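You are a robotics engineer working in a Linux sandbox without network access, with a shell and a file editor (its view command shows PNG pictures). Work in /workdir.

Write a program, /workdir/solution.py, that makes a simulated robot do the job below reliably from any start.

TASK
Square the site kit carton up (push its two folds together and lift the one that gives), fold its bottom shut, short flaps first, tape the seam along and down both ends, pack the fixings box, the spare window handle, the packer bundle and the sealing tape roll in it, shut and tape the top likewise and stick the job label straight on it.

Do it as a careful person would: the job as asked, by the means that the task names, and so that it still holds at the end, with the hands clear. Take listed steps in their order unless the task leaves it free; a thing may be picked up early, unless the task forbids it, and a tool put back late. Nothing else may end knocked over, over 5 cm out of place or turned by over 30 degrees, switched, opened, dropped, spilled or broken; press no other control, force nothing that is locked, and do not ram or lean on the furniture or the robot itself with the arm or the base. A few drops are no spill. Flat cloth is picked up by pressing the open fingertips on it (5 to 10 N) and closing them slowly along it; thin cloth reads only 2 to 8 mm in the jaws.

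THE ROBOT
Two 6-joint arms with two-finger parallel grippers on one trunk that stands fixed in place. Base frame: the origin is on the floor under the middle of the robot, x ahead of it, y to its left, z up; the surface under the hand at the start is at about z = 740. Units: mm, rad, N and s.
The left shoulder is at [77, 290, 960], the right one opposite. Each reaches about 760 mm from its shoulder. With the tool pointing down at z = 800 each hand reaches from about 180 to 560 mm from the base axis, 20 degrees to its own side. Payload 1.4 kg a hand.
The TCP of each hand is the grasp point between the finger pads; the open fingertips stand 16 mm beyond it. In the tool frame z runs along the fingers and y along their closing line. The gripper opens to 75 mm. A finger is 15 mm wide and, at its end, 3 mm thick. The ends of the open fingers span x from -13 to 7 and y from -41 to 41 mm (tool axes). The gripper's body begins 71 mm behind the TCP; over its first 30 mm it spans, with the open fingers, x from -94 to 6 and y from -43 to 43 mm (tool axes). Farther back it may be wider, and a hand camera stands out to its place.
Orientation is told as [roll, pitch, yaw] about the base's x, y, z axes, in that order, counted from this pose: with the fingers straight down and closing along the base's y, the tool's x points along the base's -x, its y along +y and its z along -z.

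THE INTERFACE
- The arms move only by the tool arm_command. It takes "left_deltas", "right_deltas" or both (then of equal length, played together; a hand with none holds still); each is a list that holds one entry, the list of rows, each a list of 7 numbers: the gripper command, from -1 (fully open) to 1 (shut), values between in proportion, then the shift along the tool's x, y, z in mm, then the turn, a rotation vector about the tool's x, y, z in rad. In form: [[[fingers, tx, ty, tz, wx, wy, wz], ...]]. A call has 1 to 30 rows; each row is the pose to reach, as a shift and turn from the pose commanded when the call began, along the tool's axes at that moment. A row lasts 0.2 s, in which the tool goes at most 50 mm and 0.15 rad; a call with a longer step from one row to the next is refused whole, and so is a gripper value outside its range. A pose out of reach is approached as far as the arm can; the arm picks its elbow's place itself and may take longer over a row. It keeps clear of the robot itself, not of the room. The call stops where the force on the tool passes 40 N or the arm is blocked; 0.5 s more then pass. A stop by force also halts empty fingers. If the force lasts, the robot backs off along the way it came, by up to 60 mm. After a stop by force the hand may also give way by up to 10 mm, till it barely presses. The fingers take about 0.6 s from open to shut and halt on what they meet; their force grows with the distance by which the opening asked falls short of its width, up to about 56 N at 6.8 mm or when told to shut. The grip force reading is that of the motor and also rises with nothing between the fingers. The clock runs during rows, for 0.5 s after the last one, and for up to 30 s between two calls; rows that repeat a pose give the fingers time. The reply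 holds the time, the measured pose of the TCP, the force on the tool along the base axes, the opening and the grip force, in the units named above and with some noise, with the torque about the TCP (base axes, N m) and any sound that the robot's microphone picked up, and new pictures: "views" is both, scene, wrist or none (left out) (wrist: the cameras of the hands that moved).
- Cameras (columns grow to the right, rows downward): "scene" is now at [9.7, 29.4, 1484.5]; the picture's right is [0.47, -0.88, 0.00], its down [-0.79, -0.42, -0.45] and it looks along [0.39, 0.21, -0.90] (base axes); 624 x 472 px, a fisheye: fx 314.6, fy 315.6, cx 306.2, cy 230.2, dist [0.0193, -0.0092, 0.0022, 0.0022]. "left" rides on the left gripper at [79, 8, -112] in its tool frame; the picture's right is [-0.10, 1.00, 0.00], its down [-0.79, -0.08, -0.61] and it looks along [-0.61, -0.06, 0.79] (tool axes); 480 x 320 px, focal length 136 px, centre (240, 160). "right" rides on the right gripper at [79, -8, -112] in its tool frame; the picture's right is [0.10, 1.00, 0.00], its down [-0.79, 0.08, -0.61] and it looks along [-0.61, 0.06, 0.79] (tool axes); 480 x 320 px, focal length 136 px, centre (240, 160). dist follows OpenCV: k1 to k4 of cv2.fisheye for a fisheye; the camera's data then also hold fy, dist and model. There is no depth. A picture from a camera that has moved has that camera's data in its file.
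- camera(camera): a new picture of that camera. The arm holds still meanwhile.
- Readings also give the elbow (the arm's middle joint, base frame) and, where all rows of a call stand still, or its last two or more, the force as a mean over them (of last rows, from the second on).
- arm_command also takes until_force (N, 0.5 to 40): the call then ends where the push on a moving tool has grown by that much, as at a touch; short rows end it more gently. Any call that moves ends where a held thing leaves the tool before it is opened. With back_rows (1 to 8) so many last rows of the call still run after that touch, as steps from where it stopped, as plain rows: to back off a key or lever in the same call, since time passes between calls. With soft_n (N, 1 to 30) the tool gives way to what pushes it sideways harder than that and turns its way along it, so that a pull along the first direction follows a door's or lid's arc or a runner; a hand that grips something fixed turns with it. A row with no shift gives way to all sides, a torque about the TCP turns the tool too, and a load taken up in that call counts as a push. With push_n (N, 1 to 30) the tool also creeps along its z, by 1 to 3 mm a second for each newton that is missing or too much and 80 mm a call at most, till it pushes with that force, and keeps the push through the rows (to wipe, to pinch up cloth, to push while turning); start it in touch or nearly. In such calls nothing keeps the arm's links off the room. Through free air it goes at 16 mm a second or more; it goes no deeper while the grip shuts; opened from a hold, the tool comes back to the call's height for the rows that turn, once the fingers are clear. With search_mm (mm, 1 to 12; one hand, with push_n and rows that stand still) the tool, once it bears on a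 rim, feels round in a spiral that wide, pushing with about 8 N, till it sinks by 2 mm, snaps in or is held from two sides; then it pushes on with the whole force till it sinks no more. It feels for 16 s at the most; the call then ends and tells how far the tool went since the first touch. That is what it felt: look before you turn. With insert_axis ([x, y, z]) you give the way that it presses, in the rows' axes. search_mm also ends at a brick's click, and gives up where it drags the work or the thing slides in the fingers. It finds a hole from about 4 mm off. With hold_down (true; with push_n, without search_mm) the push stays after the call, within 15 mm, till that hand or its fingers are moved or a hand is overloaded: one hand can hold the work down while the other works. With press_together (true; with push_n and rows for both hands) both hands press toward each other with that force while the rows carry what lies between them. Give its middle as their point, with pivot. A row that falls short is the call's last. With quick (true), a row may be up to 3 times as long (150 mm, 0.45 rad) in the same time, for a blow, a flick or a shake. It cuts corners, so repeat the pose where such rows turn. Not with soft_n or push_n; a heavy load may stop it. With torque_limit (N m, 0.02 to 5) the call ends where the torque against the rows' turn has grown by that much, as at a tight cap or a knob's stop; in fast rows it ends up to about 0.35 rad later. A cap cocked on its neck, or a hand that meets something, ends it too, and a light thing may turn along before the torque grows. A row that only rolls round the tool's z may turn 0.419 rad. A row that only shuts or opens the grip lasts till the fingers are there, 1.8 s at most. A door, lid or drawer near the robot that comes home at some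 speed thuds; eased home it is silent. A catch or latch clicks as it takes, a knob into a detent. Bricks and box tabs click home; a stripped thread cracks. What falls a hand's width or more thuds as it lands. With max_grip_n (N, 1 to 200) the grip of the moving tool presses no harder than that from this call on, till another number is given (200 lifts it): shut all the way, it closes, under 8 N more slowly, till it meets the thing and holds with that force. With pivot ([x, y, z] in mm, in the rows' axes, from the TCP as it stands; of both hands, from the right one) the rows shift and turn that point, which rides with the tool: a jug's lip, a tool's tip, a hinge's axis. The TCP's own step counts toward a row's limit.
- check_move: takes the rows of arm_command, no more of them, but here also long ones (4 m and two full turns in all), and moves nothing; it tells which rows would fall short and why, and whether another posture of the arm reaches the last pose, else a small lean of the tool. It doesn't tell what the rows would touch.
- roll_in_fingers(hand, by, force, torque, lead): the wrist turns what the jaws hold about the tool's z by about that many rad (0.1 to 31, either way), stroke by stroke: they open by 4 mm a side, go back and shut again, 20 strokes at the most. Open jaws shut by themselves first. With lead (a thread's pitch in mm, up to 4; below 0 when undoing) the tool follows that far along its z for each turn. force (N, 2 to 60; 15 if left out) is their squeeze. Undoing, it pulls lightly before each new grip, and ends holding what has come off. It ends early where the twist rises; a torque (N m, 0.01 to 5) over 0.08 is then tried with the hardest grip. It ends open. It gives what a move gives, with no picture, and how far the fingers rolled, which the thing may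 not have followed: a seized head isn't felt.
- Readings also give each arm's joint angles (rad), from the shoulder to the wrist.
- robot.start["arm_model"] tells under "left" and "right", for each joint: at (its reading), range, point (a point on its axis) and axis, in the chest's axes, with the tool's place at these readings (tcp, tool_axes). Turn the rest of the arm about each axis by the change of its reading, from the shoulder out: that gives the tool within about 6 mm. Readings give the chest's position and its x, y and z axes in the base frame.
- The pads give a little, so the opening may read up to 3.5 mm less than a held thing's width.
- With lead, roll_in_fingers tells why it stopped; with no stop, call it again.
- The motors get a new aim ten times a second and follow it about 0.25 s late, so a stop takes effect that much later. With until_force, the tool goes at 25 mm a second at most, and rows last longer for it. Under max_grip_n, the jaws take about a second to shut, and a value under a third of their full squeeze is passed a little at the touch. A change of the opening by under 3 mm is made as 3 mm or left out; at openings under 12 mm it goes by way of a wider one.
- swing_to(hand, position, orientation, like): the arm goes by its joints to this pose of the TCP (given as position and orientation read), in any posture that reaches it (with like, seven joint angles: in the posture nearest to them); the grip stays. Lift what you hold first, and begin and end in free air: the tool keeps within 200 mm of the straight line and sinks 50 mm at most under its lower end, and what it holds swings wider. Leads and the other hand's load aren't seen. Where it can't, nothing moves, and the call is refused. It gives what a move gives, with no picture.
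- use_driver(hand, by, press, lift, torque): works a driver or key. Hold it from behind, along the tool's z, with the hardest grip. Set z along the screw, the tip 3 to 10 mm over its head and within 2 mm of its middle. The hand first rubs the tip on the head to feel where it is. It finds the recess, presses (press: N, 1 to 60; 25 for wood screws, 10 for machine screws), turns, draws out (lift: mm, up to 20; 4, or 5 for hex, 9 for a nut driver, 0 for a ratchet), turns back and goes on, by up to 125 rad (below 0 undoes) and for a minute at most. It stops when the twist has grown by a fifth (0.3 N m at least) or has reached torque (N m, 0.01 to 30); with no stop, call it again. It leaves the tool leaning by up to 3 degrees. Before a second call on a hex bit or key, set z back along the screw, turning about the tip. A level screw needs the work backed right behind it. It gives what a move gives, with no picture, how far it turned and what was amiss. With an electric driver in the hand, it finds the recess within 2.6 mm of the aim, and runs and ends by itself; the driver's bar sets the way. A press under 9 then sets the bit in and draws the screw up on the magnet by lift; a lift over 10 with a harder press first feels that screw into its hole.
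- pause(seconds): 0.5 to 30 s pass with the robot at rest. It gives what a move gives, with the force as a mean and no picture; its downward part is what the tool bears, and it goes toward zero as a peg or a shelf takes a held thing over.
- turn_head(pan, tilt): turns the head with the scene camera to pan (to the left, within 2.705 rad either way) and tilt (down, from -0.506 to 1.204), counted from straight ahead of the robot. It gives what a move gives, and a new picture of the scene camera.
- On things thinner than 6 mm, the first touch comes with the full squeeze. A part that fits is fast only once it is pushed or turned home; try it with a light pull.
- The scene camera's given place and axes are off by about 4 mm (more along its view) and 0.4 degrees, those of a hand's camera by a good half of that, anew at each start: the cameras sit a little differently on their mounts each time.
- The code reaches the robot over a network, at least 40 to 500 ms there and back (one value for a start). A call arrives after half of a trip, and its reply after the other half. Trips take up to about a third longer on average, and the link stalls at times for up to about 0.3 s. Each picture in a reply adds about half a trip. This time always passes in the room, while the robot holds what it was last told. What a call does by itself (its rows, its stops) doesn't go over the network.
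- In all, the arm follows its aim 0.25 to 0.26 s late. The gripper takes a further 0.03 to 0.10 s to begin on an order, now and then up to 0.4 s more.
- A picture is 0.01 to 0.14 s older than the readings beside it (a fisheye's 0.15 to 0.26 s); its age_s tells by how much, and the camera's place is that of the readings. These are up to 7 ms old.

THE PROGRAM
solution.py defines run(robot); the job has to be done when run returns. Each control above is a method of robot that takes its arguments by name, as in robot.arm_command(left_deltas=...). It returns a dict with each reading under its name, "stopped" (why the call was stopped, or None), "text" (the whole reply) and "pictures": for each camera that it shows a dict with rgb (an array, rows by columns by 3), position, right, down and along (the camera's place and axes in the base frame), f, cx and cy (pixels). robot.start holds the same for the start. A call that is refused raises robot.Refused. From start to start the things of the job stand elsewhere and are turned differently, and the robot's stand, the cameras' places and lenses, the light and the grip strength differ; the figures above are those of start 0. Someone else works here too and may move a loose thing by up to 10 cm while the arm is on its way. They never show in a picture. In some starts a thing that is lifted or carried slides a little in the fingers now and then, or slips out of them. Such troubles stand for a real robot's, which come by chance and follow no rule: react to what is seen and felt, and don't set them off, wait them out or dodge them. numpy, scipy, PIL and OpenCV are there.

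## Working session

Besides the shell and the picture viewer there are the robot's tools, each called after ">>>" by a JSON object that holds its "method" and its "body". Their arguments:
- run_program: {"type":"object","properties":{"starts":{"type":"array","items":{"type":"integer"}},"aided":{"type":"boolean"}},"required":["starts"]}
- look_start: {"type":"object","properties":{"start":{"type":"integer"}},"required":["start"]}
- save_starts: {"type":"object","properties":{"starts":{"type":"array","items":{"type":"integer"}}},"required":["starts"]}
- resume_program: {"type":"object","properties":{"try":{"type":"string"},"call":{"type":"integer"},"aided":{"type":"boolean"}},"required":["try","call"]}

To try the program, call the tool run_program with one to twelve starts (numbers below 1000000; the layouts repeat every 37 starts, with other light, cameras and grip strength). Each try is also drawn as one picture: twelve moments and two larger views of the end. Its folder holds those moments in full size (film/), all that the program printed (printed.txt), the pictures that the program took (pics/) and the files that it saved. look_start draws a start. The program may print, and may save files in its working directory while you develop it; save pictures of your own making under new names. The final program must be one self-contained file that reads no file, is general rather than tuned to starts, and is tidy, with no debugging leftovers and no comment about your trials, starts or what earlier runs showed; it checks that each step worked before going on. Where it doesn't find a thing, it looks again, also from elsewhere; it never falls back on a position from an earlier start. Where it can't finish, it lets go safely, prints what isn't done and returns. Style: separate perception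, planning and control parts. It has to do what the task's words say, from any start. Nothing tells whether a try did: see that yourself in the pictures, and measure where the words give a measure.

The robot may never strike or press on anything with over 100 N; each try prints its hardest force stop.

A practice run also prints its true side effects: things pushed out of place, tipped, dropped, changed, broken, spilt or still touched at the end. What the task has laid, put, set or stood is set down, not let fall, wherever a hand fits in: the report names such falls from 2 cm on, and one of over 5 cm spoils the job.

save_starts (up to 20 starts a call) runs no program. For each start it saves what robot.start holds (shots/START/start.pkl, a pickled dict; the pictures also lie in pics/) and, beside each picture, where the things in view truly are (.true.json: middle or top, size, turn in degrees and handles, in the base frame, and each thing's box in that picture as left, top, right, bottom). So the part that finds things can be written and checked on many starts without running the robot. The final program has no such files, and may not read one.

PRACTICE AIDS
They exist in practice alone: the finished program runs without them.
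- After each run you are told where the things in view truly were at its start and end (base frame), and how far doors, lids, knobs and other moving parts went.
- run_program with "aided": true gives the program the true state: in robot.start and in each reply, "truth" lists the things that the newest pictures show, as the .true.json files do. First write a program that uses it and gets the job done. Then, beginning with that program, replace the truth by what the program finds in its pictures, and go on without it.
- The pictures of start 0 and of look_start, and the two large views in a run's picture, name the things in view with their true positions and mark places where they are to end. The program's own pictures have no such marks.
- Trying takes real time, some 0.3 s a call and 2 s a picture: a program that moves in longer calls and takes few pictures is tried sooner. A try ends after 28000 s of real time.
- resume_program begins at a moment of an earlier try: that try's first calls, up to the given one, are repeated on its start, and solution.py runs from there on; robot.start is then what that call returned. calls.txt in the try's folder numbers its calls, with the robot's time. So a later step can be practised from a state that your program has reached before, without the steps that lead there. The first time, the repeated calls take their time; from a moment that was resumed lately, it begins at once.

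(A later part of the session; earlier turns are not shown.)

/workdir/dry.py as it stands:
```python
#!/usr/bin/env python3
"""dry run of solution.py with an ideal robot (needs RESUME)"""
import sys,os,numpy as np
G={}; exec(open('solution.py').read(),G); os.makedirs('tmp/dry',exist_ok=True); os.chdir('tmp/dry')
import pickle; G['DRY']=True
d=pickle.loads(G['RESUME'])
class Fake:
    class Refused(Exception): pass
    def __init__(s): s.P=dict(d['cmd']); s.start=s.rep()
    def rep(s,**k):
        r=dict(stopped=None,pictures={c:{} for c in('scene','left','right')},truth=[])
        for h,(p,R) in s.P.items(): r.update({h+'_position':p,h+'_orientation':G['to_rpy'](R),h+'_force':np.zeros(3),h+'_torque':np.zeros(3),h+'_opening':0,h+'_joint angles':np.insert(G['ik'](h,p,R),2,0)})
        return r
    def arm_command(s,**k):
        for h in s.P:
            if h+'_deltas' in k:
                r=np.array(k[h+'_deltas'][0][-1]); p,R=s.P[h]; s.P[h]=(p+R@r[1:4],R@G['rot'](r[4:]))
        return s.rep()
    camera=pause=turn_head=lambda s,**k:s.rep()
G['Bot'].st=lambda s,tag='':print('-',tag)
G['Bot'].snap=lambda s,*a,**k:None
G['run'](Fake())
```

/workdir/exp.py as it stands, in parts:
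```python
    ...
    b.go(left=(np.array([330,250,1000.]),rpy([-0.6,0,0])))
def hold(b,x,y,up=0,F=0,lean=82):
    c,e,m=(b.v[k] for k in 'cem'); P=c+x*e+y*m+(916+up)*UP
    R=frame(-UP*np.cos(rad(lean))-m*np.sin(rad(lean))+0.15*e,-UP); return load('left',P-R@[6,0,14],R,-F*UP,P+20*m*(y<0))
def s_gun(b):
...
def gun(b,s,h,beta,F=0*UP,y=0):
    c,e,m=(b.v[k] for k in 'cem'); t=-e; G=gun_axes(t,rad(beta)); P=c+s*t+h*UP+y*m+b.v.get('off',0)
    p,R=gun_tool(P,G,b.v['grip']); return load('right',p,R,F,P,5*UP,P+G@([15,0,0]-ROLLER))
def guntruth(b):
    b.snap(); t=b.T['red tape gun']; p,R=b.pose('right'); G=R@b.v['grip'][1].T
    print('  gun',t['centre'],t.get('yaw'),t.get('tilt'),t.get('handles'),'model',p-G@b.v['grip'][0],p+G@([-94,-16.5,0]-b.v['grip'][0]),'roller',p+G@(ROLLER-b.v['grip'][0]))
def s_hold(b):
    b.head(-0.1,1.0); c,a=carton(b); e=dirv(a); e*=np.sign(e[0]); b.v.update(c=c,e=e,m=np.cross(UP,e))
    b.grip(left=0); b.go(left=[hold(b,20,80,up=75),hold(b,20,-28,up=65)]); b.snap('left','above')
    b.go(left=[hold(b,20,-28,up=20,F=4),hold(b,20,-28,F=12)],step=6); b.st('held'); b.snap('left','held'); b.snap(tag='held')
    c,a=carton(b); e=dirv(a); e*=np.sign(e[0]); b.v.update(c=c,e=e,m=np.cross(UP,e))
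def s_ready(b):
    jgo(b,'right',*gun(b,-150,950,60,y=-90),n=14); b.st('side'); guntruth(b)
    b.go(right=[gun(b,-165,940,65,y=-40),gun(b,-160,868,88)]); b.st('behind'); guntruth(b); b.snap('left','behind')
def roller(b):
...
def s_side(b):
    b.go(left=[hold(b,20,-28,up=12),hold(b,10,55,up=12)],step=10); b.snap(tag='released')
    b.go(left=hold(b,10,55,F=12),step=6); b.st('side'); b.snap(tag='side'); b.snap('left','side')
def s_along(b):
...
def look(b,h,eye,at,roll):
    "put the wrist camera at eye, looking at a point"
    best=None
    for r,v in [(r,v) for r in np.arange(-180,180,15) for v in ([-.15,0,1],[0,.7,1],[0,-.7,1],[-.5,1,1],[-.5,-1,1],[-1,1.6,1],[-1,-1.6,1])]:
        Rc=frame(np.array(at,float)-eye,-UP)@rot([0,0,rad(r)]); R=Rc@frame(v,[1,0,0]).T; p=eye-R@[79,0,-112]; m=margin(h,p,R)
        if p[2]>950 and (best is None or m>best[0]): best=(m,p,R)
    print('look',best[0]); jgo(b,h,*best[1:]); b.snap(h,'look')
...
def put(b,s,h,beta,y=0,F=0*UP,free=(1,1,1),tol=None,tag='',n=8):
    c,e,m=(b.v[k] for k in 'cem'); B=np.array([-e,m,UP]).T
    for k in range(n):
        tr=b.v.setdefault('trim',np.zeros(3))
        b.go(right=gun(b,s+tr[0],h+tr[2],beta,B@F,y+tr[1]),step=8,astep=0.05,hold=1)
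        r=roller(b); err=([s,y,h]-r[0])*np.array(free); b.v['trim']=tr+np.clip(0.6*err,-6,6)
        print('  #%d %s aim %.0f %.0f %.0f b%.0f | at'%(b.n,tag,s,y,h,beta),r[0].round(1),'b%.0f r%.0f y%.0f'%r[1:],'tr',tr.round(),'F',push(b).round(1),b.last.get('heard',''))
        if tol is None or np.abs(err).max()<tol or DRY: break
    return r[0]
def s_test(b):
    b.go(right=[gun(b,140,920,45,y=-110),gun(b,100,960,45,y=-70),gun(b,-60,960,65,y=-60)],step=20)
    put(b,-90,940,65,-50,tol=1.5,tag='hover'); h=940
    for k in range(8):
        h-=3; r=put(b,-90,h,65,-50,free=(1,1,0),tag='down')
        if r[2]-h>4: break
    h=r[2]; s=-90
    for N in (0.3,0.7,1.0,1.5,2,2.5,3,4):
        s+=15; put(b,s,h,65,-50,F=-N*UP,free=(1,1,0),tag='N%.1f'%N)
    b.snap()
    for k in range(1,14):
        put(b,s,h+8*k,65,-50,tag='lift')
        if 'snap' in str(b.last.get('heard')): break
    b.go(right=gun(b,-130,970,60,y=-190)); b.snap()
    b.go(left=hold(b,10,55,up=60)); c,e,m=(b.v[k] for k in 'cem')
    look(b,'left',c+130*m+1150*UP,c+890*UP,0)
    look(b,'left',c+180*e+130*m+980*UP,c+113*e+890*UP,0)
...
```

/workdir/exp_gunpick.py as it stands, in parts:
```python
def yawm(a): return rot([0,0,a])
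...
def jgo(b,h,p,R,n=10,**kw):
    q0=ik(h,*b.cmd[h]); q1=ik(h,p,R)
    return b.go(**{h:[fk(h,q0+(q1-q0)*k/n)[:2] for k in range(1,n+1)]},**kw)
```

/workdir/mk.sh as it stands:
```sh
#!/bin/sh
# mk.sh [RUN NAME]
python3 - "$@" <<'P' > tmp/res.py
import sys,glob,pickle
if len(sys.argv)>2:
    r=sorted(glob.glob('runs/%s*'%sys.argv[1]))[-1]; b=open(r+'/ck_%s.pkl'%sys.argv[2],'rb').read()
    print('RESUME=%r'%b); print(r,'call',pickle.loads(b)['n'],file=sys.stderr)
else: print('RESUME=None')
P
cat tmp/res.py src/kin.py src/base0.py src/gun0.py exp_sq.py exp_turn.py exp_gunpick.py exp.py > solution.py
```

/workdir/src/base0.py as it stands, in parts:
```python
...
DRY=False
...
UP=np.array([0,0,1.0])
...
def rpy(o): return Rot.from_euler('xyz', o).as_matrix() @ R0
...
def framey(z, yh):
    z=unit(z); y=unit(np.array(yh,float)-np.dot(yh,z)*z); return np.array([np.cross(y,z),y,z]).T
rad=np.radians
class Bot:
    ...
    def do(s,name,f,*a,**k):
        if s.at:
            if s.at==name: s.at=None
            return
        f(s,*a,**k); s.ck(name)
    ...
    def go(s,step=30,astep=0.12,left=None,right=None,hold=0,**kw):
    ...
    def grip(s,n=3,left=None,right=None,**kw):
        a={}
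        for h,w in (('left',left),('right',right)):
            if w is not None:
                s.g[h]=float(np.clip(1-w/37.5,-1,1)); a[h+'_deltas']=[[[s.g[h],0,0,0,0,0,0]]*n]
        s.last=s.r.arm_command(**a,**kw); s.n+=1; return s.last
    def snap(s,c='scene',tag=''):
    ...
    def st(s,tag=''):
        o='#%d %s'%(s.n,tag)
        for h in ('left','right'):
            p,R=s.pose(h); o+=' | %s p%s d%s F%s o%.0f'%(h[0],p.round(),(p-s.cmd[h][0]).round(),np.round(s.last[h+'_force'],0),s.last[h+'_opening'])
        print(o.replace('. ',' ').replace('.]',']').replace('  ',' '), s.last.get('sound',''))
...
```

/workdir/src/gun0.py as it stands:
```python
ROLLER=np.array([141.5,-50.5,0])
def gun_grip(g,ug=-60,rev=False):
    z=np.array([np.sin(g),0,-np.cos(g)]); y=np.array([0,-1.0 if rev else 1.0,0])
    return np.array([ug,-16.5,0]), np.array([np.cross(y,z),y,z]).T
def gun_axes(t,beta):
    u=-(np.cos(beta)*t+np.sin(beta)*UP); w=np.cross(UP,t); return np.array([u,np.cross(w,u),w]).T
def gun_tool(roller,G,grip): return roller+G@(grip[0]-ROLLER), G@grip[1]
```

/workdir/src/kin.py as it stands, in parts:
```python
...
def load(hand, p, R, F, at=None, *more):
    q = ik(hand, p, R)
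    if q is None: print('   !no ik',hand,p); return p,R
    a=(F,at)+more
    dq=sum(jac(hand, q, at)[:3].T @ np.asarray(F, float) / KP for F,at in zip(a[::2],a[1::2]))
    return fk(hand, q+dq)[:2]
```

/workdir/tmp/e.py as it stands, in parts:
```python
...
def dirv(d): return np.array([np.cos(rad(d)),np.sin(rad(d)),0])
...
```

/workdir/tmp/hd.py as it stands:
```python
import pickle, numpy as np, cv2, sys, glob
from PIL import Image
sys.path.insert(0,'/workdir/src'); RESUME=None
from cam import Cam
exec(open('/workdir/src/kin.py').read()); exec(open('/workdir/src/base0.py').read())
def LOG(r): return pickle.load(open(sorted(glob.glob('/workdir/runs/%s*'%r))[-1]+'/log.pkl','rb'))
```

>>> {"method": "resume_program", "body": {"try": "runs/040_start3", "call": 202, "aided": true}}

```text
start 3: the program ran to its end; ended at 504 s after 33 calls; force stops 0; side effects: site gun is still touched; picture: runs/041_start3/film.png
truly, at the start (base frame, mm): fixings box middle [391.0, 160.0, 756.0], turned 27.0 degrees; site kit carton inside top [413.0, -34.0, 818.0], turned -91.0 degrees; spare window handle middle [500.0, 365.0, 749.0], turned 68.0 degrees; packer bundle middle [597.0, 163.0, 752.0], turned 154.0 degrees; sealing tape roll middle [398.0, 319.0, 750.0], turned -102.0 degrees; job label middle [707.0, 185.0, 815.0], turned -100.0 degrees; site kit carton front bottom flap middle [369.0, -33.0, 742.0], turned to 0.0 degrees (shut 90.0, open 0.0); site kit carton left bottom flap middle [373.0, 2.0, 748.0], turned to 0.0 degrees (shut 90.0, open 0.0); site kit carton back bottom flap middle [367.0, -183.0, 751.0], turned to 0.0 degrees (shut 90.0, open 0.0); site kit carton left wall middle [456.0, 1.0, 748.0], turned to 2.0 degrees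 (shut 90.0, open 0.0); site kit carton back wall middle [453.0, -184.0, 751.0], turned to 178.0 degrees (shut 90.0, open 0.0); site kit carton front top flap middle [541.0, -35.0, 742.0], turned to 0.0 degrees (shut 90.0, open 0.0); site kit carton left top flap middle [538.0, 0.0, 748.0], turned to 0.0 degrees (shut 90.0, open 0.0); site kit carton back top flap middle [540.0, -185.0, 751.0], turned to 0.0 degrees (shut 90.0, open 0.0)
truly, at the end (base frame, mm): fixings box middle [390.0, 162.0, 756.0], turned 24.0 degrees; site kit carton inside top [418.0, -17.0, 906.0], turned 173.0 degrees; spare window handle middle [500.0, 365.0, 749.0], turned 68.0 degrees; packer bundle middle [597.0, 163.0, 752.0], turned 154.0 degrees; sealing tape roll middle [398.0, 319.0, 750.0], turned -102.0 degrees; red tape gun middle [487.0, -215.0, 1127.0], turned -7.0 degrees; site kit carton left bottom flap middle [489.0, -24.0, 908.0], turned to 90.0 degrees (shut 90.0, open 0.0); site kit carton left wall middle [527.0, -30.0, 864.0], turned to 88.3 degrees (shut 90.0, open 0.0); site kit carton back bottom flap middle [410.0, -55.0, 912.0], turned to 89.9 degrees (shut 90.0, open 0.0); site kit carton front bottom flap middle [423.0, 21.0, 912.0], turned to 90.3 degrees (shut 90.0, open 0.0); site kit carton left top flap middle [527.0, -30.0, 782.0], turned to 0.1 degrees (shut 90.0, open 0.0); site kit carton back wall middle [405.0, -93.0, 864.0], turned to 91.7 degrees (shut 90.0, open 0.0); site kit carton right bottom flap middle [343.0, -9.0, 908.0], turned to 90.0 degrees (shut 90.0, open 0.0); leaflet middle [885.0, -191.0, 873.0], turned -89.0 degrees; label feeder middle [732.0, 181.0, 777.0], turned -100.0 degrees; site kit carton right wall middle [305.0,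 -4.0, 864.0], turned to 88.3 degrees (shut 90.0, open 0.0)
truly, parts that move: site kit carton front bottom flap turns from 90 (shut) to 0 (open) degrees: 0 at the start, 0 to 90.3 on the way, 90.3 at the end; site kit carton left bottom flap turns from 90 (shut) to 0 (open) degrees: 0 at the start, 0 to 90 on the way, 90 at the end; site kit carton back bottom flap turns from 90 (shut) to 0 (open) degrees: 0 at the start, 0 to 90.1 on the way, 89.9 at the end; site kit carton left wall turns from 90 (shut) to 0 (open) degrees: 2 at the start, 2 to 88.3 on the way, 88.3 at the end; site kit carton back wall turns from 90 (shut) to 0 (open) degrees: 178 at the start, 91.7 to 178 on the way, 91.7 at the end; site kit carton front top flap turns from 90 (shut) to 0 (open) degrees: 0 at the start, 0 to 3.7 on the way, 1.8 at the end; site kit carton left top flap turns from 90 (shut) to 0 (open) degrees: 0 at the start, 0 to 0.1 on the way, 0.1 at the end; site kit carton back top flap turns from 90 (shut) to 0 (open) degrees: 0 at the start, 0 to 0 on the way, 0 at the end
0. -2.] F [ 0.2 -0.4 -0.4] 
  #208 N0.7 aim -60 -50 943 b65 | at [-61.2 -49.6 939.7] b65 r0 y-0 tr [ 4. -2. -2.] F [ 0.8 -1.3  0.7] 
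  #209 N1.0 aim -45 -50 943 b65 | at [-42.8 -51.9 937.7] b65 r0 y-0 tr [ 4. -2. -2.] F [ 0.7 -1.   0.5] 
  #210 N1.5 aim -30 -50 943 b65 | at [-24.4 -53.2 931.8] b66 r1 y-0 tr [ 3. -1. -2.] F [ 0.7 -1.3  0.7] 
  #211 N2.0 aim -15 -50 943 b65 | at [-11.6 -53.  928.6] b67 r1 y0 tr [-0.  1. -2.] F [ 0.4 -0.9 -0.1] 
  #212 N2.5 aim 0 -50 943 b65 | at [  1.5 -52.3 928.8] b67 r1 y0 tr [-2.  3. -2.] F [ 0.8 -1.2  0.3] 
  #213 N3.0 aim 15 -50 943 b65 | at [ 17.2 -51.3 929. ] b67 r2 y0 tr [-3.  5. -2.] F [ 0.6 -0.8 -0.5] 
  #214 N4.0 aim 30 -50 943 b65 | at [ 31.2 -50.8 928.6] b67 r1 y0 tr [-5.  5. -2.] F [ 0.5 -0.9 -2. ] 
#215  [scene] in[418. -14. 906.]/173 fbf=90 bbf=90 rbf=90 lw=88 ftf=3
  #216 lift aim 30 -50 951 b65 | at [ 23.6 -44.8 943.8] b65 r0 y-0 tr [-5.  6. -2.] F [ 0.7 -1.   1.3] 
  #217 lift aim 30 -50 959 b65 | at [ 21.5 -41.3 961.4] b64 r-0 y-0 tr [-1.  3.  2.] F [ 0.7 -1.4  0.8] 
  #218 lift aim 30 -50 967 b65 | at [ 27.5 -47.1 967.9] b64 r-0 y-0 tr [ 4. -3.  0.] F [ 0.5 -0.9  0.2] 
  #219 lift aim 30 -50 975 b65 | at [ 28.1 -49.2 974.5] b64 r-0 y0 tr [ 5. -4. -0.] F [ 0.6 -1.   0.4] 
  #220 lift aim 30 -50 983 b65 | at [ 29.9 -49.8 983.1] b64 r-0 y0 tr [ 6. -5. -0.] F [ 0.5 -0.9  0.1] 
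  #221 lift aim 30 -50 991 b65 | at [ 29.6 -50.5 994.2] b64 r-1 y-0 tr [ 6. -5. -0.] F [ 0.4 -0.5 -0.3] 
  #222 lift aim 30 -50 999 b65 | at [  30.3  -50.7 1002.2] b64 r-1 y-0 tr [ 7. -5. -2.] F [ 0.2 -0.3 -0.7] 
  #223 lift aim 30 -50 1007 b65 | at [  30.   -50.3 1009.6] b63 r-1 y-0 tr [ 6. -4. -4.] F [ 0.  -0.1 -1.1] 
  #224 lift aim 30 -50 1015 b65 | at [  30.2  -50.4 1015.3] b63 r-1 y0 tr [ 6. -4. -6.] F [ 0.  -0.1 -1.1] 
  #225 lift aim 30 -50 1023 b65 | at [  30.6  -49.1 1023.7] b63 r-1 y-0 tr [ 6. -4. -6.] F [-0.  -0.  -1.2] 
  #226 lift aim 30 -50 1031 b65 | at [  29.5  -50.5 1031. ] b63 r-1 y-0 tr [ 6. -4. -7.] F [ 0.1 -0.1 -1. ] 
  #227 lift aim 30 -50 1039 b65 | at [  30.2  -51.3 1039. ] b63 r-1 y0 tr [ 6. -4. -7.] F [-0.1  0.1 -1.4] 
  #228 lift aim 30 -50 1047 b65 | at [  30.5  -50.6 1047. ] b63 r-1 y-0 tr [ 6. -3. -7.] F [ 0.  -0.1 -1.1] 
#230  [scene] in[418. -14. 906.]/173 fbf=90 lbf=90 bbf=89 rbf=90 lw=88 ftf=3
look 0.8254656773420681
#233 look [left] in[418. -17. 906.]/173 lbf=90 fbf=90 bbf=89 rbf=90 ftf=1
look 0.8475147241720371
#235 look [left] in[418. -17. 906.]/173 lbf=90 lw=88 bbf=89 fbf=90 rbf=90
== ck test 235
```

```bash
cd /workdir; head -5 runs/041_start3/printed.txt | cut -c1-130 ; python3 - <<'E'
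exec(open('tmp/hd.py').read())
L=LOG('041')
b=np.hstack([L[-2]['pic']['rgb'],L[-1]['pic']['rgb']])
Image.fromarray(cv2.resize(b,None,fx=1.5,fy=1.5,interpolation=cv2.INTER_CUBIC)).save('tmp/m.png')
E
```

```text
  #204 hover aim -90 -50 940 b65 | at [-87.  -49.9 942.4] b65 r0 y0 tr [0. 0. 0.] F [-0.2  0.5 -0.4] 
  #205 hover aim -90 -50 940 b65 | at [-89.4 -50.7 941.4] b65 r-0 y0 tr [-2. -0. -1.] F [-0.4  0.8 -0.9] 
  #206 down aim -90 -50 937 b65 | at [-93.3 -48.8 942.8] b64 r-0 y0 tr [-2.  0. -2.] F [-0.6  1.1 -1.5] 
  #207 N0.3 aim -75 -50 943 b65 | at [-81.4 -48.  942.9] b64 r-0 y-0 tr [-0. -0. -2.] F [ 0.2 -0.4 -0.4] 
  #208 N0.7 aim -60 -50 943 b65 | at [-61.2 -49.6 939.7] b65 r0 y-0 tr [ 4. -2. -2.] F [ 0.8 -1.3  0.7] 
```

View /workdir/tmp/m.png

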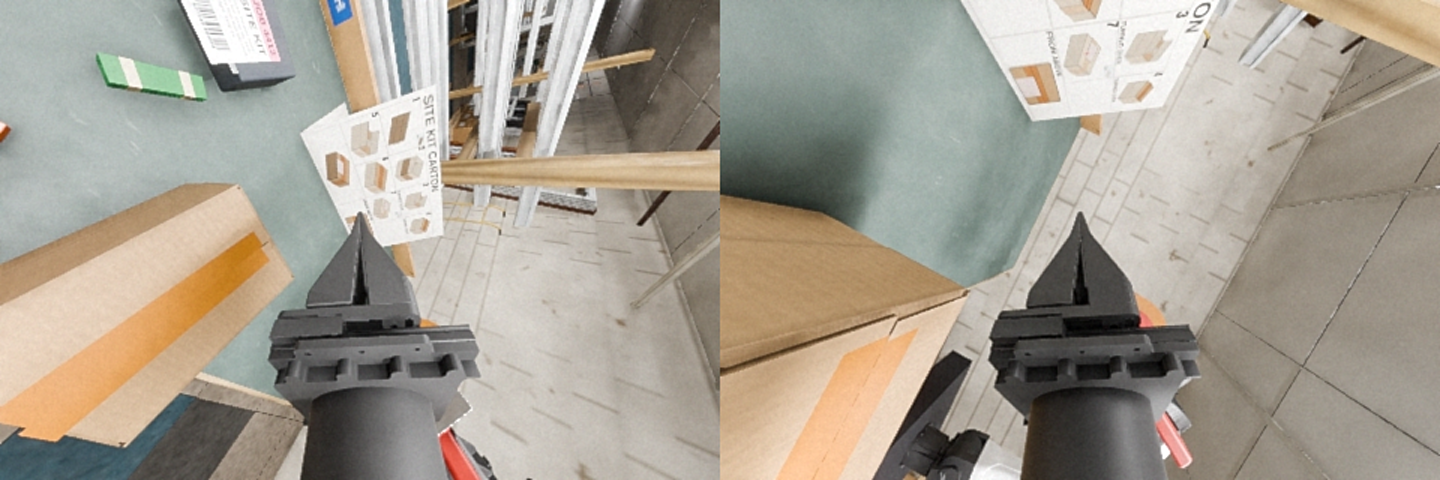

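```bash
cd /workdir
python3 - <<'E'
s=open('exp.py').read()
a=s.index('def s_test('); 
s=s[:a]+'''S_,Z_=np.array([1.0,0,0]),np.array([0,0,1.0])
def touch(b,P,beta,d,step,far=60):
    P=np.array(P,float); fr=1-np.abs(d); P=P+8*d; r=put(b,P[0],P[2],beta,free=fr,tag='touch'); slow=0
    for k in range(int(far/step)):
        P=P+step*d; r2=put(b,P[0],P[2],beta,free=fr,tag='touch'); slow=slow+1 if (r2-r)@d<0.3*step else 0; r=r2
        if slow>=2 or (DRY and k>2): break
    return r
def press(b,s,h,beta,d,Ns=(2,4.5,7)):
    for N in Ns: r=put(b,s,h,beta,F=N*d,free=1-np.abs(d),tag='press')
def s_first(b):
    put(b,-150,965,80); put(b,-85,950,85,tag='over',tol=3); h0=touch(b,[-85,0,950],85,-Z_,3)[2]; b.v['h0']=h0
    put(b,-85,h0+15,85); put(b,-150,h0+15,85); put(b,-150,h0-60,88,tol=3)
    s0=touch(b,[-150,0,h0-60],88,S_,5)[0]; b.v['s0']=s0
    press(b,s0,h0-60,88,S_); guntruth(b)
    for h in (-50,-40,-32,-25,-20): put(b,s0,h0+h,88,F=7*S_,free=(0,1,1),tag='up')
    press(b,s0,h0-20,88,S_,(3,0))
    put(b,s0-4,h0+4,86); put(b,s0+20,h0+4,85,tol=2)
    press(b,s0+20,h0,85,-Z_); guntruth(b)
    for s in (32,48): put(b,s0+s,h0,84,F=-7*Z_,free=(1,1,0),tag='top')
def s_along(b):
    s0,h0=b.v['s0'],b.v['h0']
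    for s in (70,95,120,145,170,195,212,223,229): r=put(b,s0+s,h0,np.interp(s,[48,180],[84,43]),F=-7*Z_,free=(1,1,0),tag='along')
    h0=b.v['h0']=r[2]
def s_second(b):
    s0,h0=b.v['s0'],b.v['h0']
    press(b,s0+229,h0,43,-Z_,(3,0)); put(b,s0+262,h0+2,43); put(b,s0+272,h0-20,43,tol=2)
    s1=touch(b,[s0+272,0,h0-20],43,-S_,4)[0]; b.v['s1']=s1
    press(b,s1,h0-21,43,-S_,(1.5,3,5,7)); guntruth(b)
    for h in (-30,-40,-50,-60): put(b,s1,h0+h,43,F=-7*S_,free=(0,1,1),tag='down')
def s_cut(b):
    s1,h0=b.v['s1'],b.v['h0']
    for be in (48,53,58,63,68):
        put(b,s1,h0-60,be,F=-5*S_,free=(0,1,1),tag='tilt')
        if 'snap' in str(b.last.get('heard')): break
    press(b,s1,h0-60,be,-S_,(2,0)); put(b,s1+30,h0-50,50); put(b,s1+30,h0-50,50,y=-150); b.snap()
    b.go(left=hold(b,10,55,up=60)); c,e,m=(b.v[k] for k in 'cem')
    look(b,'left',c-230*e+130*m+1000*UP,c-113*e+890*UP,0)
    look(b,'left',c+130*m+1150*UP,c+890*UP,0)
    look(b,'left',c+190*e+130*m+980*UP,c+113*e+890*UP,0)
def run(robot):
    b=Bot(robot)
    b.do('square',square,log=False); b.do('quarter',s_quarter); b.do('creep',s_creep); b.do('yaw',s_yaw); b.do('longs',s_longs)
    b.do('gun',s_gun); b.do('hold',s_hold); b.do('ready',s_ready); b.do('first',s_first); b.do('side',s_side); b.do('along',s_along); b.do('second',s_second); b.do('cut',s_cut)
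'''
s=s.replace('def hold(b,x,y,up=0,F=0,lean=82)','def hold(b,x,y,up=0,F=0,lean=87)').replace('P+20*m*(y<0)','P+(40 if y<0 else 10)*m').replace('hold(b,20,-28,F=12)','hold(b,20,-25,F=18)').replace('hold(b,10,55,F=12)','hold(b,10,50,F=18)').replace("b.go(right=[gun(b,-165,940,65,y=-40),gun(b,-160,868,88)]); b.st('behind'); guntruth(b); b.snap('left','behind')","pass")
s=s.replace("b.go(right=gun(b,s+tr[0],h+tr[2],beta,B@F,y+tr[1]),step=8,astep=0.05,hold=1)","b.go(right=gun(b,s+tr[0],h+tr[2],beta,B@F,y+tr[1]),step=6,astep=0.04,hold=1)")
open('exp.py','w').write(s)
E
./mk.sh 034 gun; ./dry.py | grep '!\|look'
```

```text
   !margin right -0.0 [ 558.44  -32.17 1204.89]
   !margin right -0.65 [ 136.54 -154.88  944.83]
look 0.9335813698155961
look 0.8242463716120145
look 0.8338137636442176runs/034_start3 call 109
```

```bash
cd /workdir; sed -i 's/put(b,s1+30,h0-50,50,y=-150); b.snap()/put(b,s1+30,h0-50,50,y=-70); b.snap()/; s/put(b,-150,965,80)/put(b,-140,955,78)/' exp.py; ./mk.sh 034 gun; ./dry.py | grep '!'
```

```text
   !margin right -0.1 [147.55 -67.6  974.55]runs/034_start3 call 109
```

>>> {"method": "resume_program", "body": {"try": "runs/034_start3", "call": 109, "aided": true}}

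```text
start 3: the program ran to its end; ended at 505 s after 107 calls; force stops 0; side effects: site gun is still touched; picture: runs/042_start3/film.png
truly, at the start (base frame, mm): fixings box middle [391.0, 160.0, 756.0], turned 27.0 degrees; site kit carton inside top [413.0, -34.0, 818.0], turned -91.0 degrees; spare window handle middle [500.0, 365.0, 749.0], turned 68.0 degrees; packer bundle middle [597.0, 163.0, 752.0], turned 154.0 degrees; sealing tape roll middle [398.0, 319.0, 750.0], turned -102.0 degrees; job label middle [707.0, 185.0, 815.0], turned -100.0 degrees; site kit carton front bottom flap middle [369.0, -33.0, 742.0], turned to 0.0 degrees (shut 90.0, open 0.0); site kit carton left bottom flap middle [373.0, 2.0, 748.0], turned to 0.0 degrees (shut 90.0, open 0.0); site kit carton back bottom flap middle [367.0, -183.0, 751.0], turned to 0.0 degrees (shut 90.0, open 0.0); site kit carton left wall middle [456.0, 1.0, 748.0], turned to 2.0 degrees (shut 90.0, open 0.0); site kit carton back wall middle [453.0, -184.0, 751.0], turned to 178.0 degrees (shut 90.0, open 0.0); site kit carton front top flap middle [541.0, -35.0, 742.0], turned to 0.0 degrees (shut 90.0, open 0.0); site kit carton left top flap middle [538.0, 0.0, 748.0], turned to 0.0 degrees (shut 90.0, open 0.0); site kit carton back top flap middle [540.0, -185.0, 751.0], turned to 0.0 degrees (shut 90.0, open 0.0)
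truly, at the end (base frame, mm): fixings box middle [390.0, 162.0, 756.0], turned 24.0 degrees; site kit carton inside top [409.0, 1.0, 906.0], turned 176.0 degrees; spare window handle middle [500.0, 365.0, 749.0], turned 68.0 degrees; packer bundle middle [597.0, 163.0, 752.0], turned 154.0 degrees; sealing tape roll middle [398.0, 319.0, 750.0], turned -102.0 degrees; red tape gun middle [190.0, -54.0, 1017.0], turned -8.0 degrees; site kit carton left wall middle [518.0, -7.0, 864.0], turned to 88.1 degrees (shut 90.0, open 0.0); site kit carton left bottom flap middle [480.0, -3.0, 908.0], turned to 90.0 degrees (shut 90.0, open 0.0); site kit carton right bottom flap middle [333.0, 5.0, 908.0], turned to 90.0 degrees (shut 90.0, open 0.0); site kit carton right wall middle [295.0, 8.0, 864.0], turned to 88.1 degrees (shut 90.0, open 0.0); site kit carton back bottom flap middle [401.0, -37.0, 912.0], turned to 90.2 degrees (shut 90.0, open 0.0); site kit carton left top flap middle [518.0, -7.0, 782.0], turned to 0.1 degrees (shut 90.0, open 0.0); site kit carton front bottom flap middle [411.0, 39.0, 912.0], turned to 90.3 degrees (shut 90.0, open 0.0); site kit carton right top flap middle [295.0, 8.0, 782.0], turned to 0.0 degrees (shut 90.0, open 0.0); leaflet middle [885.0, -191.0, 873.0], turned -89.0 degrees; label feeder middle [732.0, 181.0, 777.0], turned -100.0 degrees
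truly, parts that move: site kit carton front bottom flap turns from 90 (shut) to 0 (open) degrees: 0 at the start, 0 to 90.3 on the way, 90.3 at the end; site kit carton left bottom flap turns from 90 (shut) to 0 (open) degrees: 0 at the start, 0 to 90 on the way, 90 at the end; site kit carton back bottom flap turns from 90 (shut) to 0 (open) degrees: 0 at the start, 0 to 90.3 on the way, 90.2 at the end; site kit carton left wall turns from 90 (shut) to 0 (open) degrees: 2 at the start, 2 to 88.1 on the way, 88.1 at the end; site kit carton back wall turns from 90 (shut) to 0 (open) degrees: 178 at the start, 91.8 to 178 on the way, 91.9 at the end; site kit carton front top flap turns from 90 (shut) to 0 (open) degrees: 0 at the start, 0 to 2.3 on the way, 1.9 at the end; site kit carton left top flap turns from 90 (shut) to 0 (open) degrees: 0 at the start, 0 to 0.1 on the way, 0.1 at the end; site kit carton back top flap turns from 90 (shut) to 0 (open) degrees: 0 at the start, 0 to 0 on the way, 0 at the end
 144 0 905 b43 | at [145.2   0.2 902.9] b43 r-1 y0 tr [ 2. -4. -9.] F [ 0.2 -0.4  0.1] 
  #191 touch aim 140 0 905 b43 | at [141.4   0.5 903.6] b43 r-1 y0 tr [ 2. -4. -7.] F [-0.9  0.7 -1.2] 
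  #192 touch aim 136 0 905 b43 | at [140.3   1.9 903.1] b43 r-1 y-0 tr [ 2. -5. -7.] F [-1.8  1.3 -2. ] 
  #193 touch aim 132 0 905 b43 | at [140.    4.4 903.9] b44 r-1 y-1 tr [ 2. -6. -6.] F [-1.7  0.7 -1.7] 
  #194 press aim 140 0 904 b43 | at [141.2   0.4 907.6] b43 r-2 y-0 tr [ 2. -8. -5.] F [-0.3 -2.1  1. ] 
  #195 press aim 140 0 904 b43 | at [139.4  -2.2 908. ] b43 r-2 y0 tr [ 2. -9. -7.] F [-3.1  0.  -0.8] 
  #196 press aim 140 0 904 b43 | at [138.2  -2.9 906.8] b42 r-2 y0 tr [  2.  -7. -10.] F [-5.5  0.7 -1.3] rip
  #197 press aim 140 0 904 b43 | at [135.9  -3.2 906.4] b42 r-1 y1 tr [  2.  -6. -12.] F [-7.   0.4 -0.9] 
#198  [scene] in[416. -16. 906.]/171 fbf=90 bbf=90 rbf=90 ftf=1
  gun [210.0, 11.0, 1032.0] -8.0 88 [[127.0, 23.0, 1077.0]] model [ 210.47   10.63 1038.63] [ 130.53   22.88 1089.31] roller [281.32   2.09 906.42]
  #199 down aim 140 0 895 b43 | at [132.9  -2.7 895.5] b42 r-1 y1 tr [  2.  -4. -13.] F [-5.7 -0.7  0.2] rip
  #200 down aim 140 0 885 b43 | at [132.9  -0.8 884.9] b42 r-1 y1 tr [  2.  -2. -14.] F [-5.4 -0.9  0.4] 
  #201 down aim 140 0 875 b43 | at [133.    0.  875.8] b42 r-1 y1 tr [  2.  -2. -14.] F [-5.6 -0.7  0.2] rip
  #202 down aim 140 0 865 b43 | at [133.3   1.  865.1] b42 r-2 y1 tr [  2.  -2. -14.] F [-6.3 -0.1 -0.5] 
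== ck second 202
  #203 tilt aim 140 0 865 b48 | at [132.9   1.7 858.1] b46 r-1 y1 tr [  2.  -2. -14.] F [-4.2 -0.5 -1.4] 
   NOTE heard snap
  #204 tilt aim 140 0 865 b53 | at [132.2   0.6 860.7] b51 r-1 y-0 tr [  2.  -3. -10.] F [-1.6 -3.4  2.3] snap
  #205 press aim 140 0 865 b53 | at [133.9  -0.  862.3] b51 r-1 y-0 tr [ 2. -4. -8.] F [ 1.2 -3.5  2.7] 
  #206 press aim 140 0 865 b53 | at [138.7   1.2 861.5] b52 r-1 y-0 tr [ 2. -4. -6.] F [ 1.2 -1.6  0.6] 
  #207  aim 170 0 875 b50 | at [171.7   1.6 870. ] b50 r-1 y-1 tr [ 2. -4. -4.] F [ 3.7 -5.8  4.9] 
  #208  aim 170 -70 875 b50 | at [169.6 -66.1 883.1] b50 r-2 y-0 tr [ 1. -5. -2.] F [ 2.6 -4.1  2.7] 
#209  [scene] in[419. -17. 906.]/173 fbf=90 bbf=90 rbf=90 ftf=2
look 0.9303437727457631
#212 look [left] in[409.   1. 906.]/176 fbf=90 rbf=90 bbf=90 ftf=1
look 0.8278409849451878
#214 look [left] in[409.   1. 906.]/176 lbf=90 fbf=90 bbf=90 lw=88 rbf=90
look 0.8365158478710377
#216 look [left] in[409.   1. 906.]/176 lw=88 lbf=90 rbf=90 bbf=90 fbf=90
== ck cut 216
```

```bash
cd /workdir; head -80 runs/042_start3/printed.txt | cut -c3-112 | sed 's/  */ /g; s/\. / /g' | grep -v '^ck\|gun' | awk 'NR<4 || NR>8' | sed 's/b[0-9]* r-*[0-9] y-*[0-9] //' ; python3 - <<'E'
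exec(open('tmp/hd.py').read())
L=LOG('042')
b=np.hstack([L[i]['pic']['rgb'] for i in (-3,-2,-1)])
Image.fromarray(b).save('tmp/m.png')
E
```

```text
13 above [left] in[414 -11 906.]/171 bbf=53 fbf=53 lbf=88 rbf=88
14 held | l p[428 -25 925] d[ 40 -20 93] F[-0 1 16] o0 | r p[ 378 -502 916] d[ -6 -4 -21] F[ 1 0 -5] o22 
15 held [left] in[416 -16 906.]/171 bbf=90 lbf=90 fbf=88 rbf=90
#120 aim -140 0 955 b78 | at [-146.5 2.8 966.5] tr [0 0 0.] F [ 0.3 -0.4 -1.4] 
#121 over aim -85 0 950 b85 | at [-87.5 -0.2 942.3] tr [ 4 -2 -6.] F [ 0.2 -0.4 0.2] 
#122 over aim -85 0 950 b85 | at [-87.1 -0.2 942.6] tr [ 5 -2 -1.] F [ 0.4 -0.9 0.5] 
#123 over aim -85 0 950 b85 | at [-88.3 0.3 949.5] tr [ 7 -1 3.] F [ 0.5 -0.8 0.2] 
#124 over aim -85 0 950 b85 | at [-87.8 0.9 949.9] tr [ 9 -2 3.] F [ 0.5 -0.9 0.4] 
#125 touch aim -85 0 942 b85 | at [-81 -1.3 943.7] tr [10 -2 3.] F [ 0.2 -0.3 0 ] 
#126 touch aim -85 0 939 b85 | at [-83.1 -0.2 943.8] tr [ 8 -1 3.] F [ 0.2 -0.1 -0.3] 
#127 touch aim -85 0 936 b85 | at [-84.4 0.3 942 ] tr [ 7 -1 3.] F [ 0.1 -0 -0.3] 
#128 touch aim -85 0 933 b85 | at [-83.7 -0.1 936.8] tr [ 6 -1 3.] F [ 0.1 -0.2 -0 ] 
#129 touch aim -85 0 930 b85 | at [-84.6 0.2 934.9] tr [ 6 -1 3.] F [ 0.1 -0 -0.2] 
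#130 touch aim -85 0 927 b85 | at [-83.9 0.2 930.9] tr [ 5 -2 3.] F [ 0.1 -0.2 0 ] 
#131 touch aim -85 0 924 b85 | at [-85.8 0.9 928.2] tr [ 5 -2 3.] F [ 0.1 -0.3 -0.1] 
#132 touch aim -85 0 921 b85 | at [-87.4 1.5 928.2] tr [ 5 -2 3.] F [ 0.1 -0 -0.4] 
#133 touch aim -85 0 918 b85 | at [-87.5 1.7 928.1] tr [ 7 -3 3.] F [ 0.2 -0 -1 ] 
#134 aim -85 0 943 b85 | at [-83.6 -1.9 950.8] tr [ 8 -4 3.] F [ 0.3 -0 -1.3] 
 !margin right -0.11 [ 569.62 -41.23 1178.82]
#135 aim -150 0 943 b85 | at [-149.1 2.3 954.9] tr [ 7 -3 -1.] F [ 0.2 0.3 -2.3] 
#136 aim -150 0 868 b88 | at [-146.1 -2.6 859.7] tr [ 7 -4 -7.] F [ 0.1 -0.5 1.1] 
#137 aim -150 0 868 b88 | at [-152 0.1 870.9] tr [ 4 -3 -2.] F [ 0.4 -0.4 -0.2] 
#138 touch aim -142 0 868 b88 | at [-137.2 -3.4 854.7] tr [ 6 -3 -4.] F [-0 -0.8 1.9] 
#139 touch aim -137 0 868 b88 | at [-136.8 -1.2 867.5] tr [ 6 -1 2.] F [ 0.1 -0.2 0.5] 
#140 touch aim -132 0 868 b88 | at [-129.7 -0.3 866.4] tr [6 0 3.] F [ 0.1 -0.6 0.9] 
#141 touch aim -127 0 868 b88 | at [-124.3 0.9 868.5] tr [6 0 4.] F [ 0 -0.6 0.8] 
#142 touch aim -122 0 868 b88 | at [-120.2 0.3 868.1] tr [ 6 -0 3.] F [ 0.1 -0.7 0.8] 
#143 touch aim -117 0 868 b88 | at [-116.7 1.2 869.7] tr [ 6 -0 3.] F [ 0.1 -0.6 0.7] 
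#144 touch aim -112 0 868 b88 | at [-116.4 -0.1 869.6] tr [ 6 -1 2.] F [ 0.3 -0.5 0.7] 
#145 touch aim -107 0 868 b88 | at [-116.2 -0.4 869.7] tr [ 6 -1 2.] F [ 0.5 -0.3 0.6] 
#146 press aim -116 0 868 b88 | at [-114.5 0.5 874.8] tr [ 6 -1 1.] F [ 2.2 -0.1 -0.4] 
#147 press aim -116 0 868 b88 | at [-111.8 0.8 874.1] tr [ 6 -1 -3.] F [ 4.4 0.3 -0.5] rip
#148 press aim -116 0 868 b88 | at [-108.5 1.2 868.7] tr [ 6 -2 -7.] F [ 6.7 0.5 -1.4] rip
49 [scene] in[416 -16 906.]/171 bbf=90 fbf=88 rbf=90
#150 up aim -116 0 878 b88 | at [-106.8 -0.3 872.3] tr [ 6 -2 -7.] F [ 6.8 -0.1 -0.9] 
#151 up aim -116 0 888 b88 | at [-106.8 -0.5 888.5] tr [ 6 -2 -4.] F [ 6.8 0.3 -1.5] rip
#152 up aim -116 0 896 b88 | at [-106.6 -0.7 897.5] tr [ 6 -2 -4.] F [ 6.8 0.3 -1.2] rip
#153 up aim -116 0 903 b88 | at [-106.4 -0.5 902.7] tr [ 6 -1 -5.] F [ 6.8 0.3 -1.3] 
#154 up aim -116 0 908 b88 | at [-106.5 -0.5 907.8] tr [ 6 -1 -5.] F [ 6.8 0.3 -1.3] 
#155 press aim -116 0 908 b88 | at [-111.4 0.4 910.3] tr [ 6 -1 -4.] F [ 2.8 0.9 -2 ] 
#156 press aim -116 0 908 b88 | at [-116.5 0.2 907.9] tr [ 6 -1 -6.] F [ 0.1 0.5 -1.4] 
#157 aim -120 0 932 b86 | at [-120 1.5 932.6] tr [ 6 -1 -6.] F [ 0.1 0 -1.6] 
#158 aim -96 0 932 b85 | at [-97.4 1.1 928.3] tr [ 5 -2 -6.] F [ 0.1 -0.5 -0.2] 
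#159 aim -96 0 932 b85 | at [-96.5 0.5 928.5] tr [ 6 -3 -4.] F [ 0.2 -0.6 -0.4] 
#160 aim -96 0 932 b85 | at [-96.2 0.2 928.3] tr [ 6 -3 -1.] F [ 0.2 -0.9 -0.3] 
#161 aim -96 0 932 b85 | at [-94.7 -0.2 928.9] tr [ 6 -3 1.] F [ 0.2 -1.1 -0.3] 
#162 aim -96 0 932 b85 | at [-95.3 -0.3 933.9] tr [ 6 -3 3.] F [ 0.2 -0.8 -0.5] 
#163 press aim -96 0 928 b85 | at [-92.9 -4.1 927.9] tr [ 5 -3 2.] F [ 0 0.1 -1.5] 
#164 press aim -96 0 928 b85 | at [-92.8 -3.4 926.5] tr [ 3 -0 2.] F [ 0.1 0.1 -4.4] 
#165 press aim -96 0 928 b85 | at [-92.4 -3.9 924 ] tr [1 2 2.] F [ 0.2 0.1 -5.8] rip
66 [scene] in[416 -16 906.]/171 bbf=90 fbf=90 rbf=90
#167 top aim -84 0 928 b84 | at [-91.3 0.4 924.7] tr [-1 4 2.] F [ 0.2 0.3 -6.6] 
#168 top aim -68 0 928 b84 | at [-76.3 1.8 924.7] tr [3 4 2.] F [ 0.7 -0.7 -5.1] rip
 ck first 168
70 released [scene] in[416 -14 906.]/171 fbf=90 bbf=90 rbf=90
71 side | l p[432 47 924] d[ 29 -10 75] F[-0 2 19] o0 | r p[ 501 -26 1124] d[4 0 5] F[3 0 3] o22 
72 side [scene] in[416 -15 906.]/171 fbf=90 bbf=90 rbf=90
73 side [left] in[416 -15 906.]/171 fbf=90 bbf=90 rbf=90 ftf=1
 ck side 173
#174 along aim -46 0 928 b77 | at [-43.7 0.2 925.3] tr [8 3 2.] F [ 0.2 0.1 -6.9] rip, rip
#175 along aim -21 0 928 b69 | at [-20.1 0.3 926.1] tr [6 2 2.] F [ 0.4 -0.5 -6.3] rip
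#176 along aim 4 0 928 b62 | at [ 6.6 -0.4 926.8] tr [6 2 2.] F [-0.1 0.4 -7 ] rip
#177 along aim 29 0 928 b54 | at [ 30.3 0.4 927.1] tr [4 3 2.] F [ 0.3 -0.4 -6.3] rip, rip
#178 along aim 54 0 928 b46 | at [ 56 -2 926.7] tr [3 2 2.] F [-0.2 0.4 -6.7] rip
#179 along aim 79 0 928 b43 | at [ 79.3 0.4 925.7] tr [2 3 2.] F [ 0.5 -0.5 -6 ] rip
#180 along aim 96 0 928 b43 | at [ 95.2 0.5 925.8] tr [2 3 2.] F [ 1.1 -0.9 -5.6] rip
#181 along aim 107 0 928 b43 | at [107.5 0.3 925.2] tr [2 3 2.] F [ 1.1 -1 -5.4] rip
#182 along aim 113 0 928 b43 | at [112.3 -0.2 924.8] tr [2 3 2.] F [ 1.9 -1.9 -4.7] 
 ck along 182
#183 press aim 113 0 925 b43 | at [110.9 0.6 927.5] tr [2 3 2.] F [ 1.3 -0.8 -1.8] 
#184 press aim 113 0 925 b43 | at [111.8 5.4 932.6] tr [3 2 2.] F [ 1.5 -1.5 1.1] 
#185 aim 146 0 927 b43 | at [146.2 7.6 937.3] tr [ 4 -1 2.] F [ 3 -3.5 1.9] 
```

View /workdir/tmp/m.png

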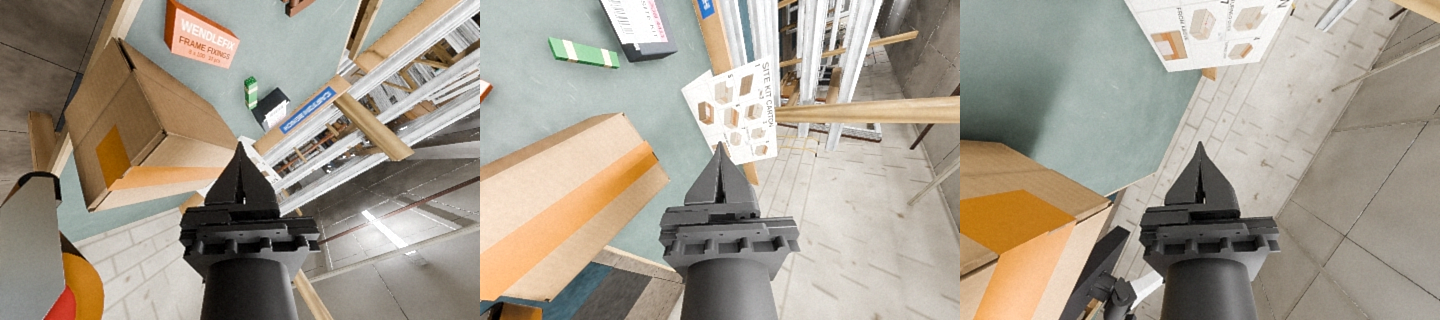

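```bash
cd /workdir; cp exp.py exp_tape3.py
python3 - <<'E'
exec(open('tmp/hd.py').read())
L=LOG('042')
a=L[-3]['pic']['rgb'][100:230,50:180]; b=L[-2]['pic']['rgb'][100:230,80:210]; c=L[-1]['pic']['rgb'][160:290,20:150]
Image.fromarray(cv2.resize(np.hstack([a,b,c]),None,fx=3.6,fy=3.6,interpolation=cv2.INTER_CUBIC)).save('tmp/m.png')
E
```

```text
(no output)
```

View /workdir/tmp/m.png

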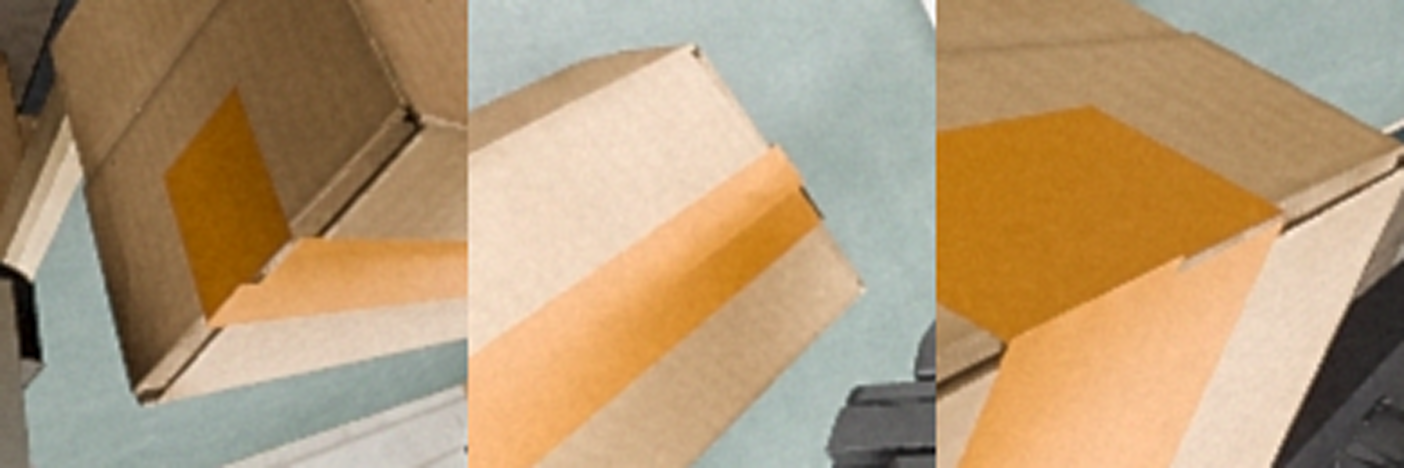

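```bash
cd /workdir; python3 - <<'E'
s=open('exp.py').read()
a=s.index('def run(')
s=s[:a]+'''def s_park(b):
    c=np.array([494,-465,769.])+[-90,10,0]; az=np.arctan2(c[1]+300-100,c[0]-60-60); G=yawm(az+rad(82)); g=b.v['grip']
    tool=lambda up,W:load('right',c+G@g[0]+up*UP,G@g[1],W*UP,c+G@[15,0,0]+up*UP)
    b.go(right=[gun(b,165,960,40,y=-40),gun(b,0,990,50,y=-60),gun(b,-140,960,60,y=-130)]); jgo(b,'right',*tool(150,5),n=14)
    b.go(right=[tool(0,5),tool(-5,0)],step=10); b.grip(right=70); b.go(right=tool(110,0)); jgo(b,'right',np.array([300,-330,980.]),rpy([0,0,-0.3])); b.snap()
def lab(b,x,z=0,tilt=10,y=0,side=1):
    c,a=b.v['lab']; f=dirv(a+90); return c+x*f+y*np.cross(UP,f)+z*UP, framey(f*np.cos(rad(tilt))-UP*np.sin(rad(tilt)),side*UP)
def s_peek(b):
    t=b.T['job label']; b.v['lab']=(np.array(t['centre']),t['yaw']); print(t,b.T['label feeder'])
    b.grip(left=40); b.go(left=(np.array([450,260,1000.]),rpy([0,-0.6,0]))); jgo(b,'left',*lab(b,-120,60,20,side=-1)); b.snap('left','high')
    b.go(left=lab(b,-100,0,10,side=-1),hold=1); b.snap('left','level'); b.st('level')
    b.go(left=lab(b,-55,0,10,side=-1),hold=1,step=8); b.snap('left','in'); b.st('in')
'''+s[a:].rstrip()+"\n    b.do('park',s_park); b.do('peek',s_peek)\n"
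open('exp.py','w').write(s)
E
./mk.sh 042 cut; ./dry.py | grep '!'
```

```text
runs/042_start3 call 216
```

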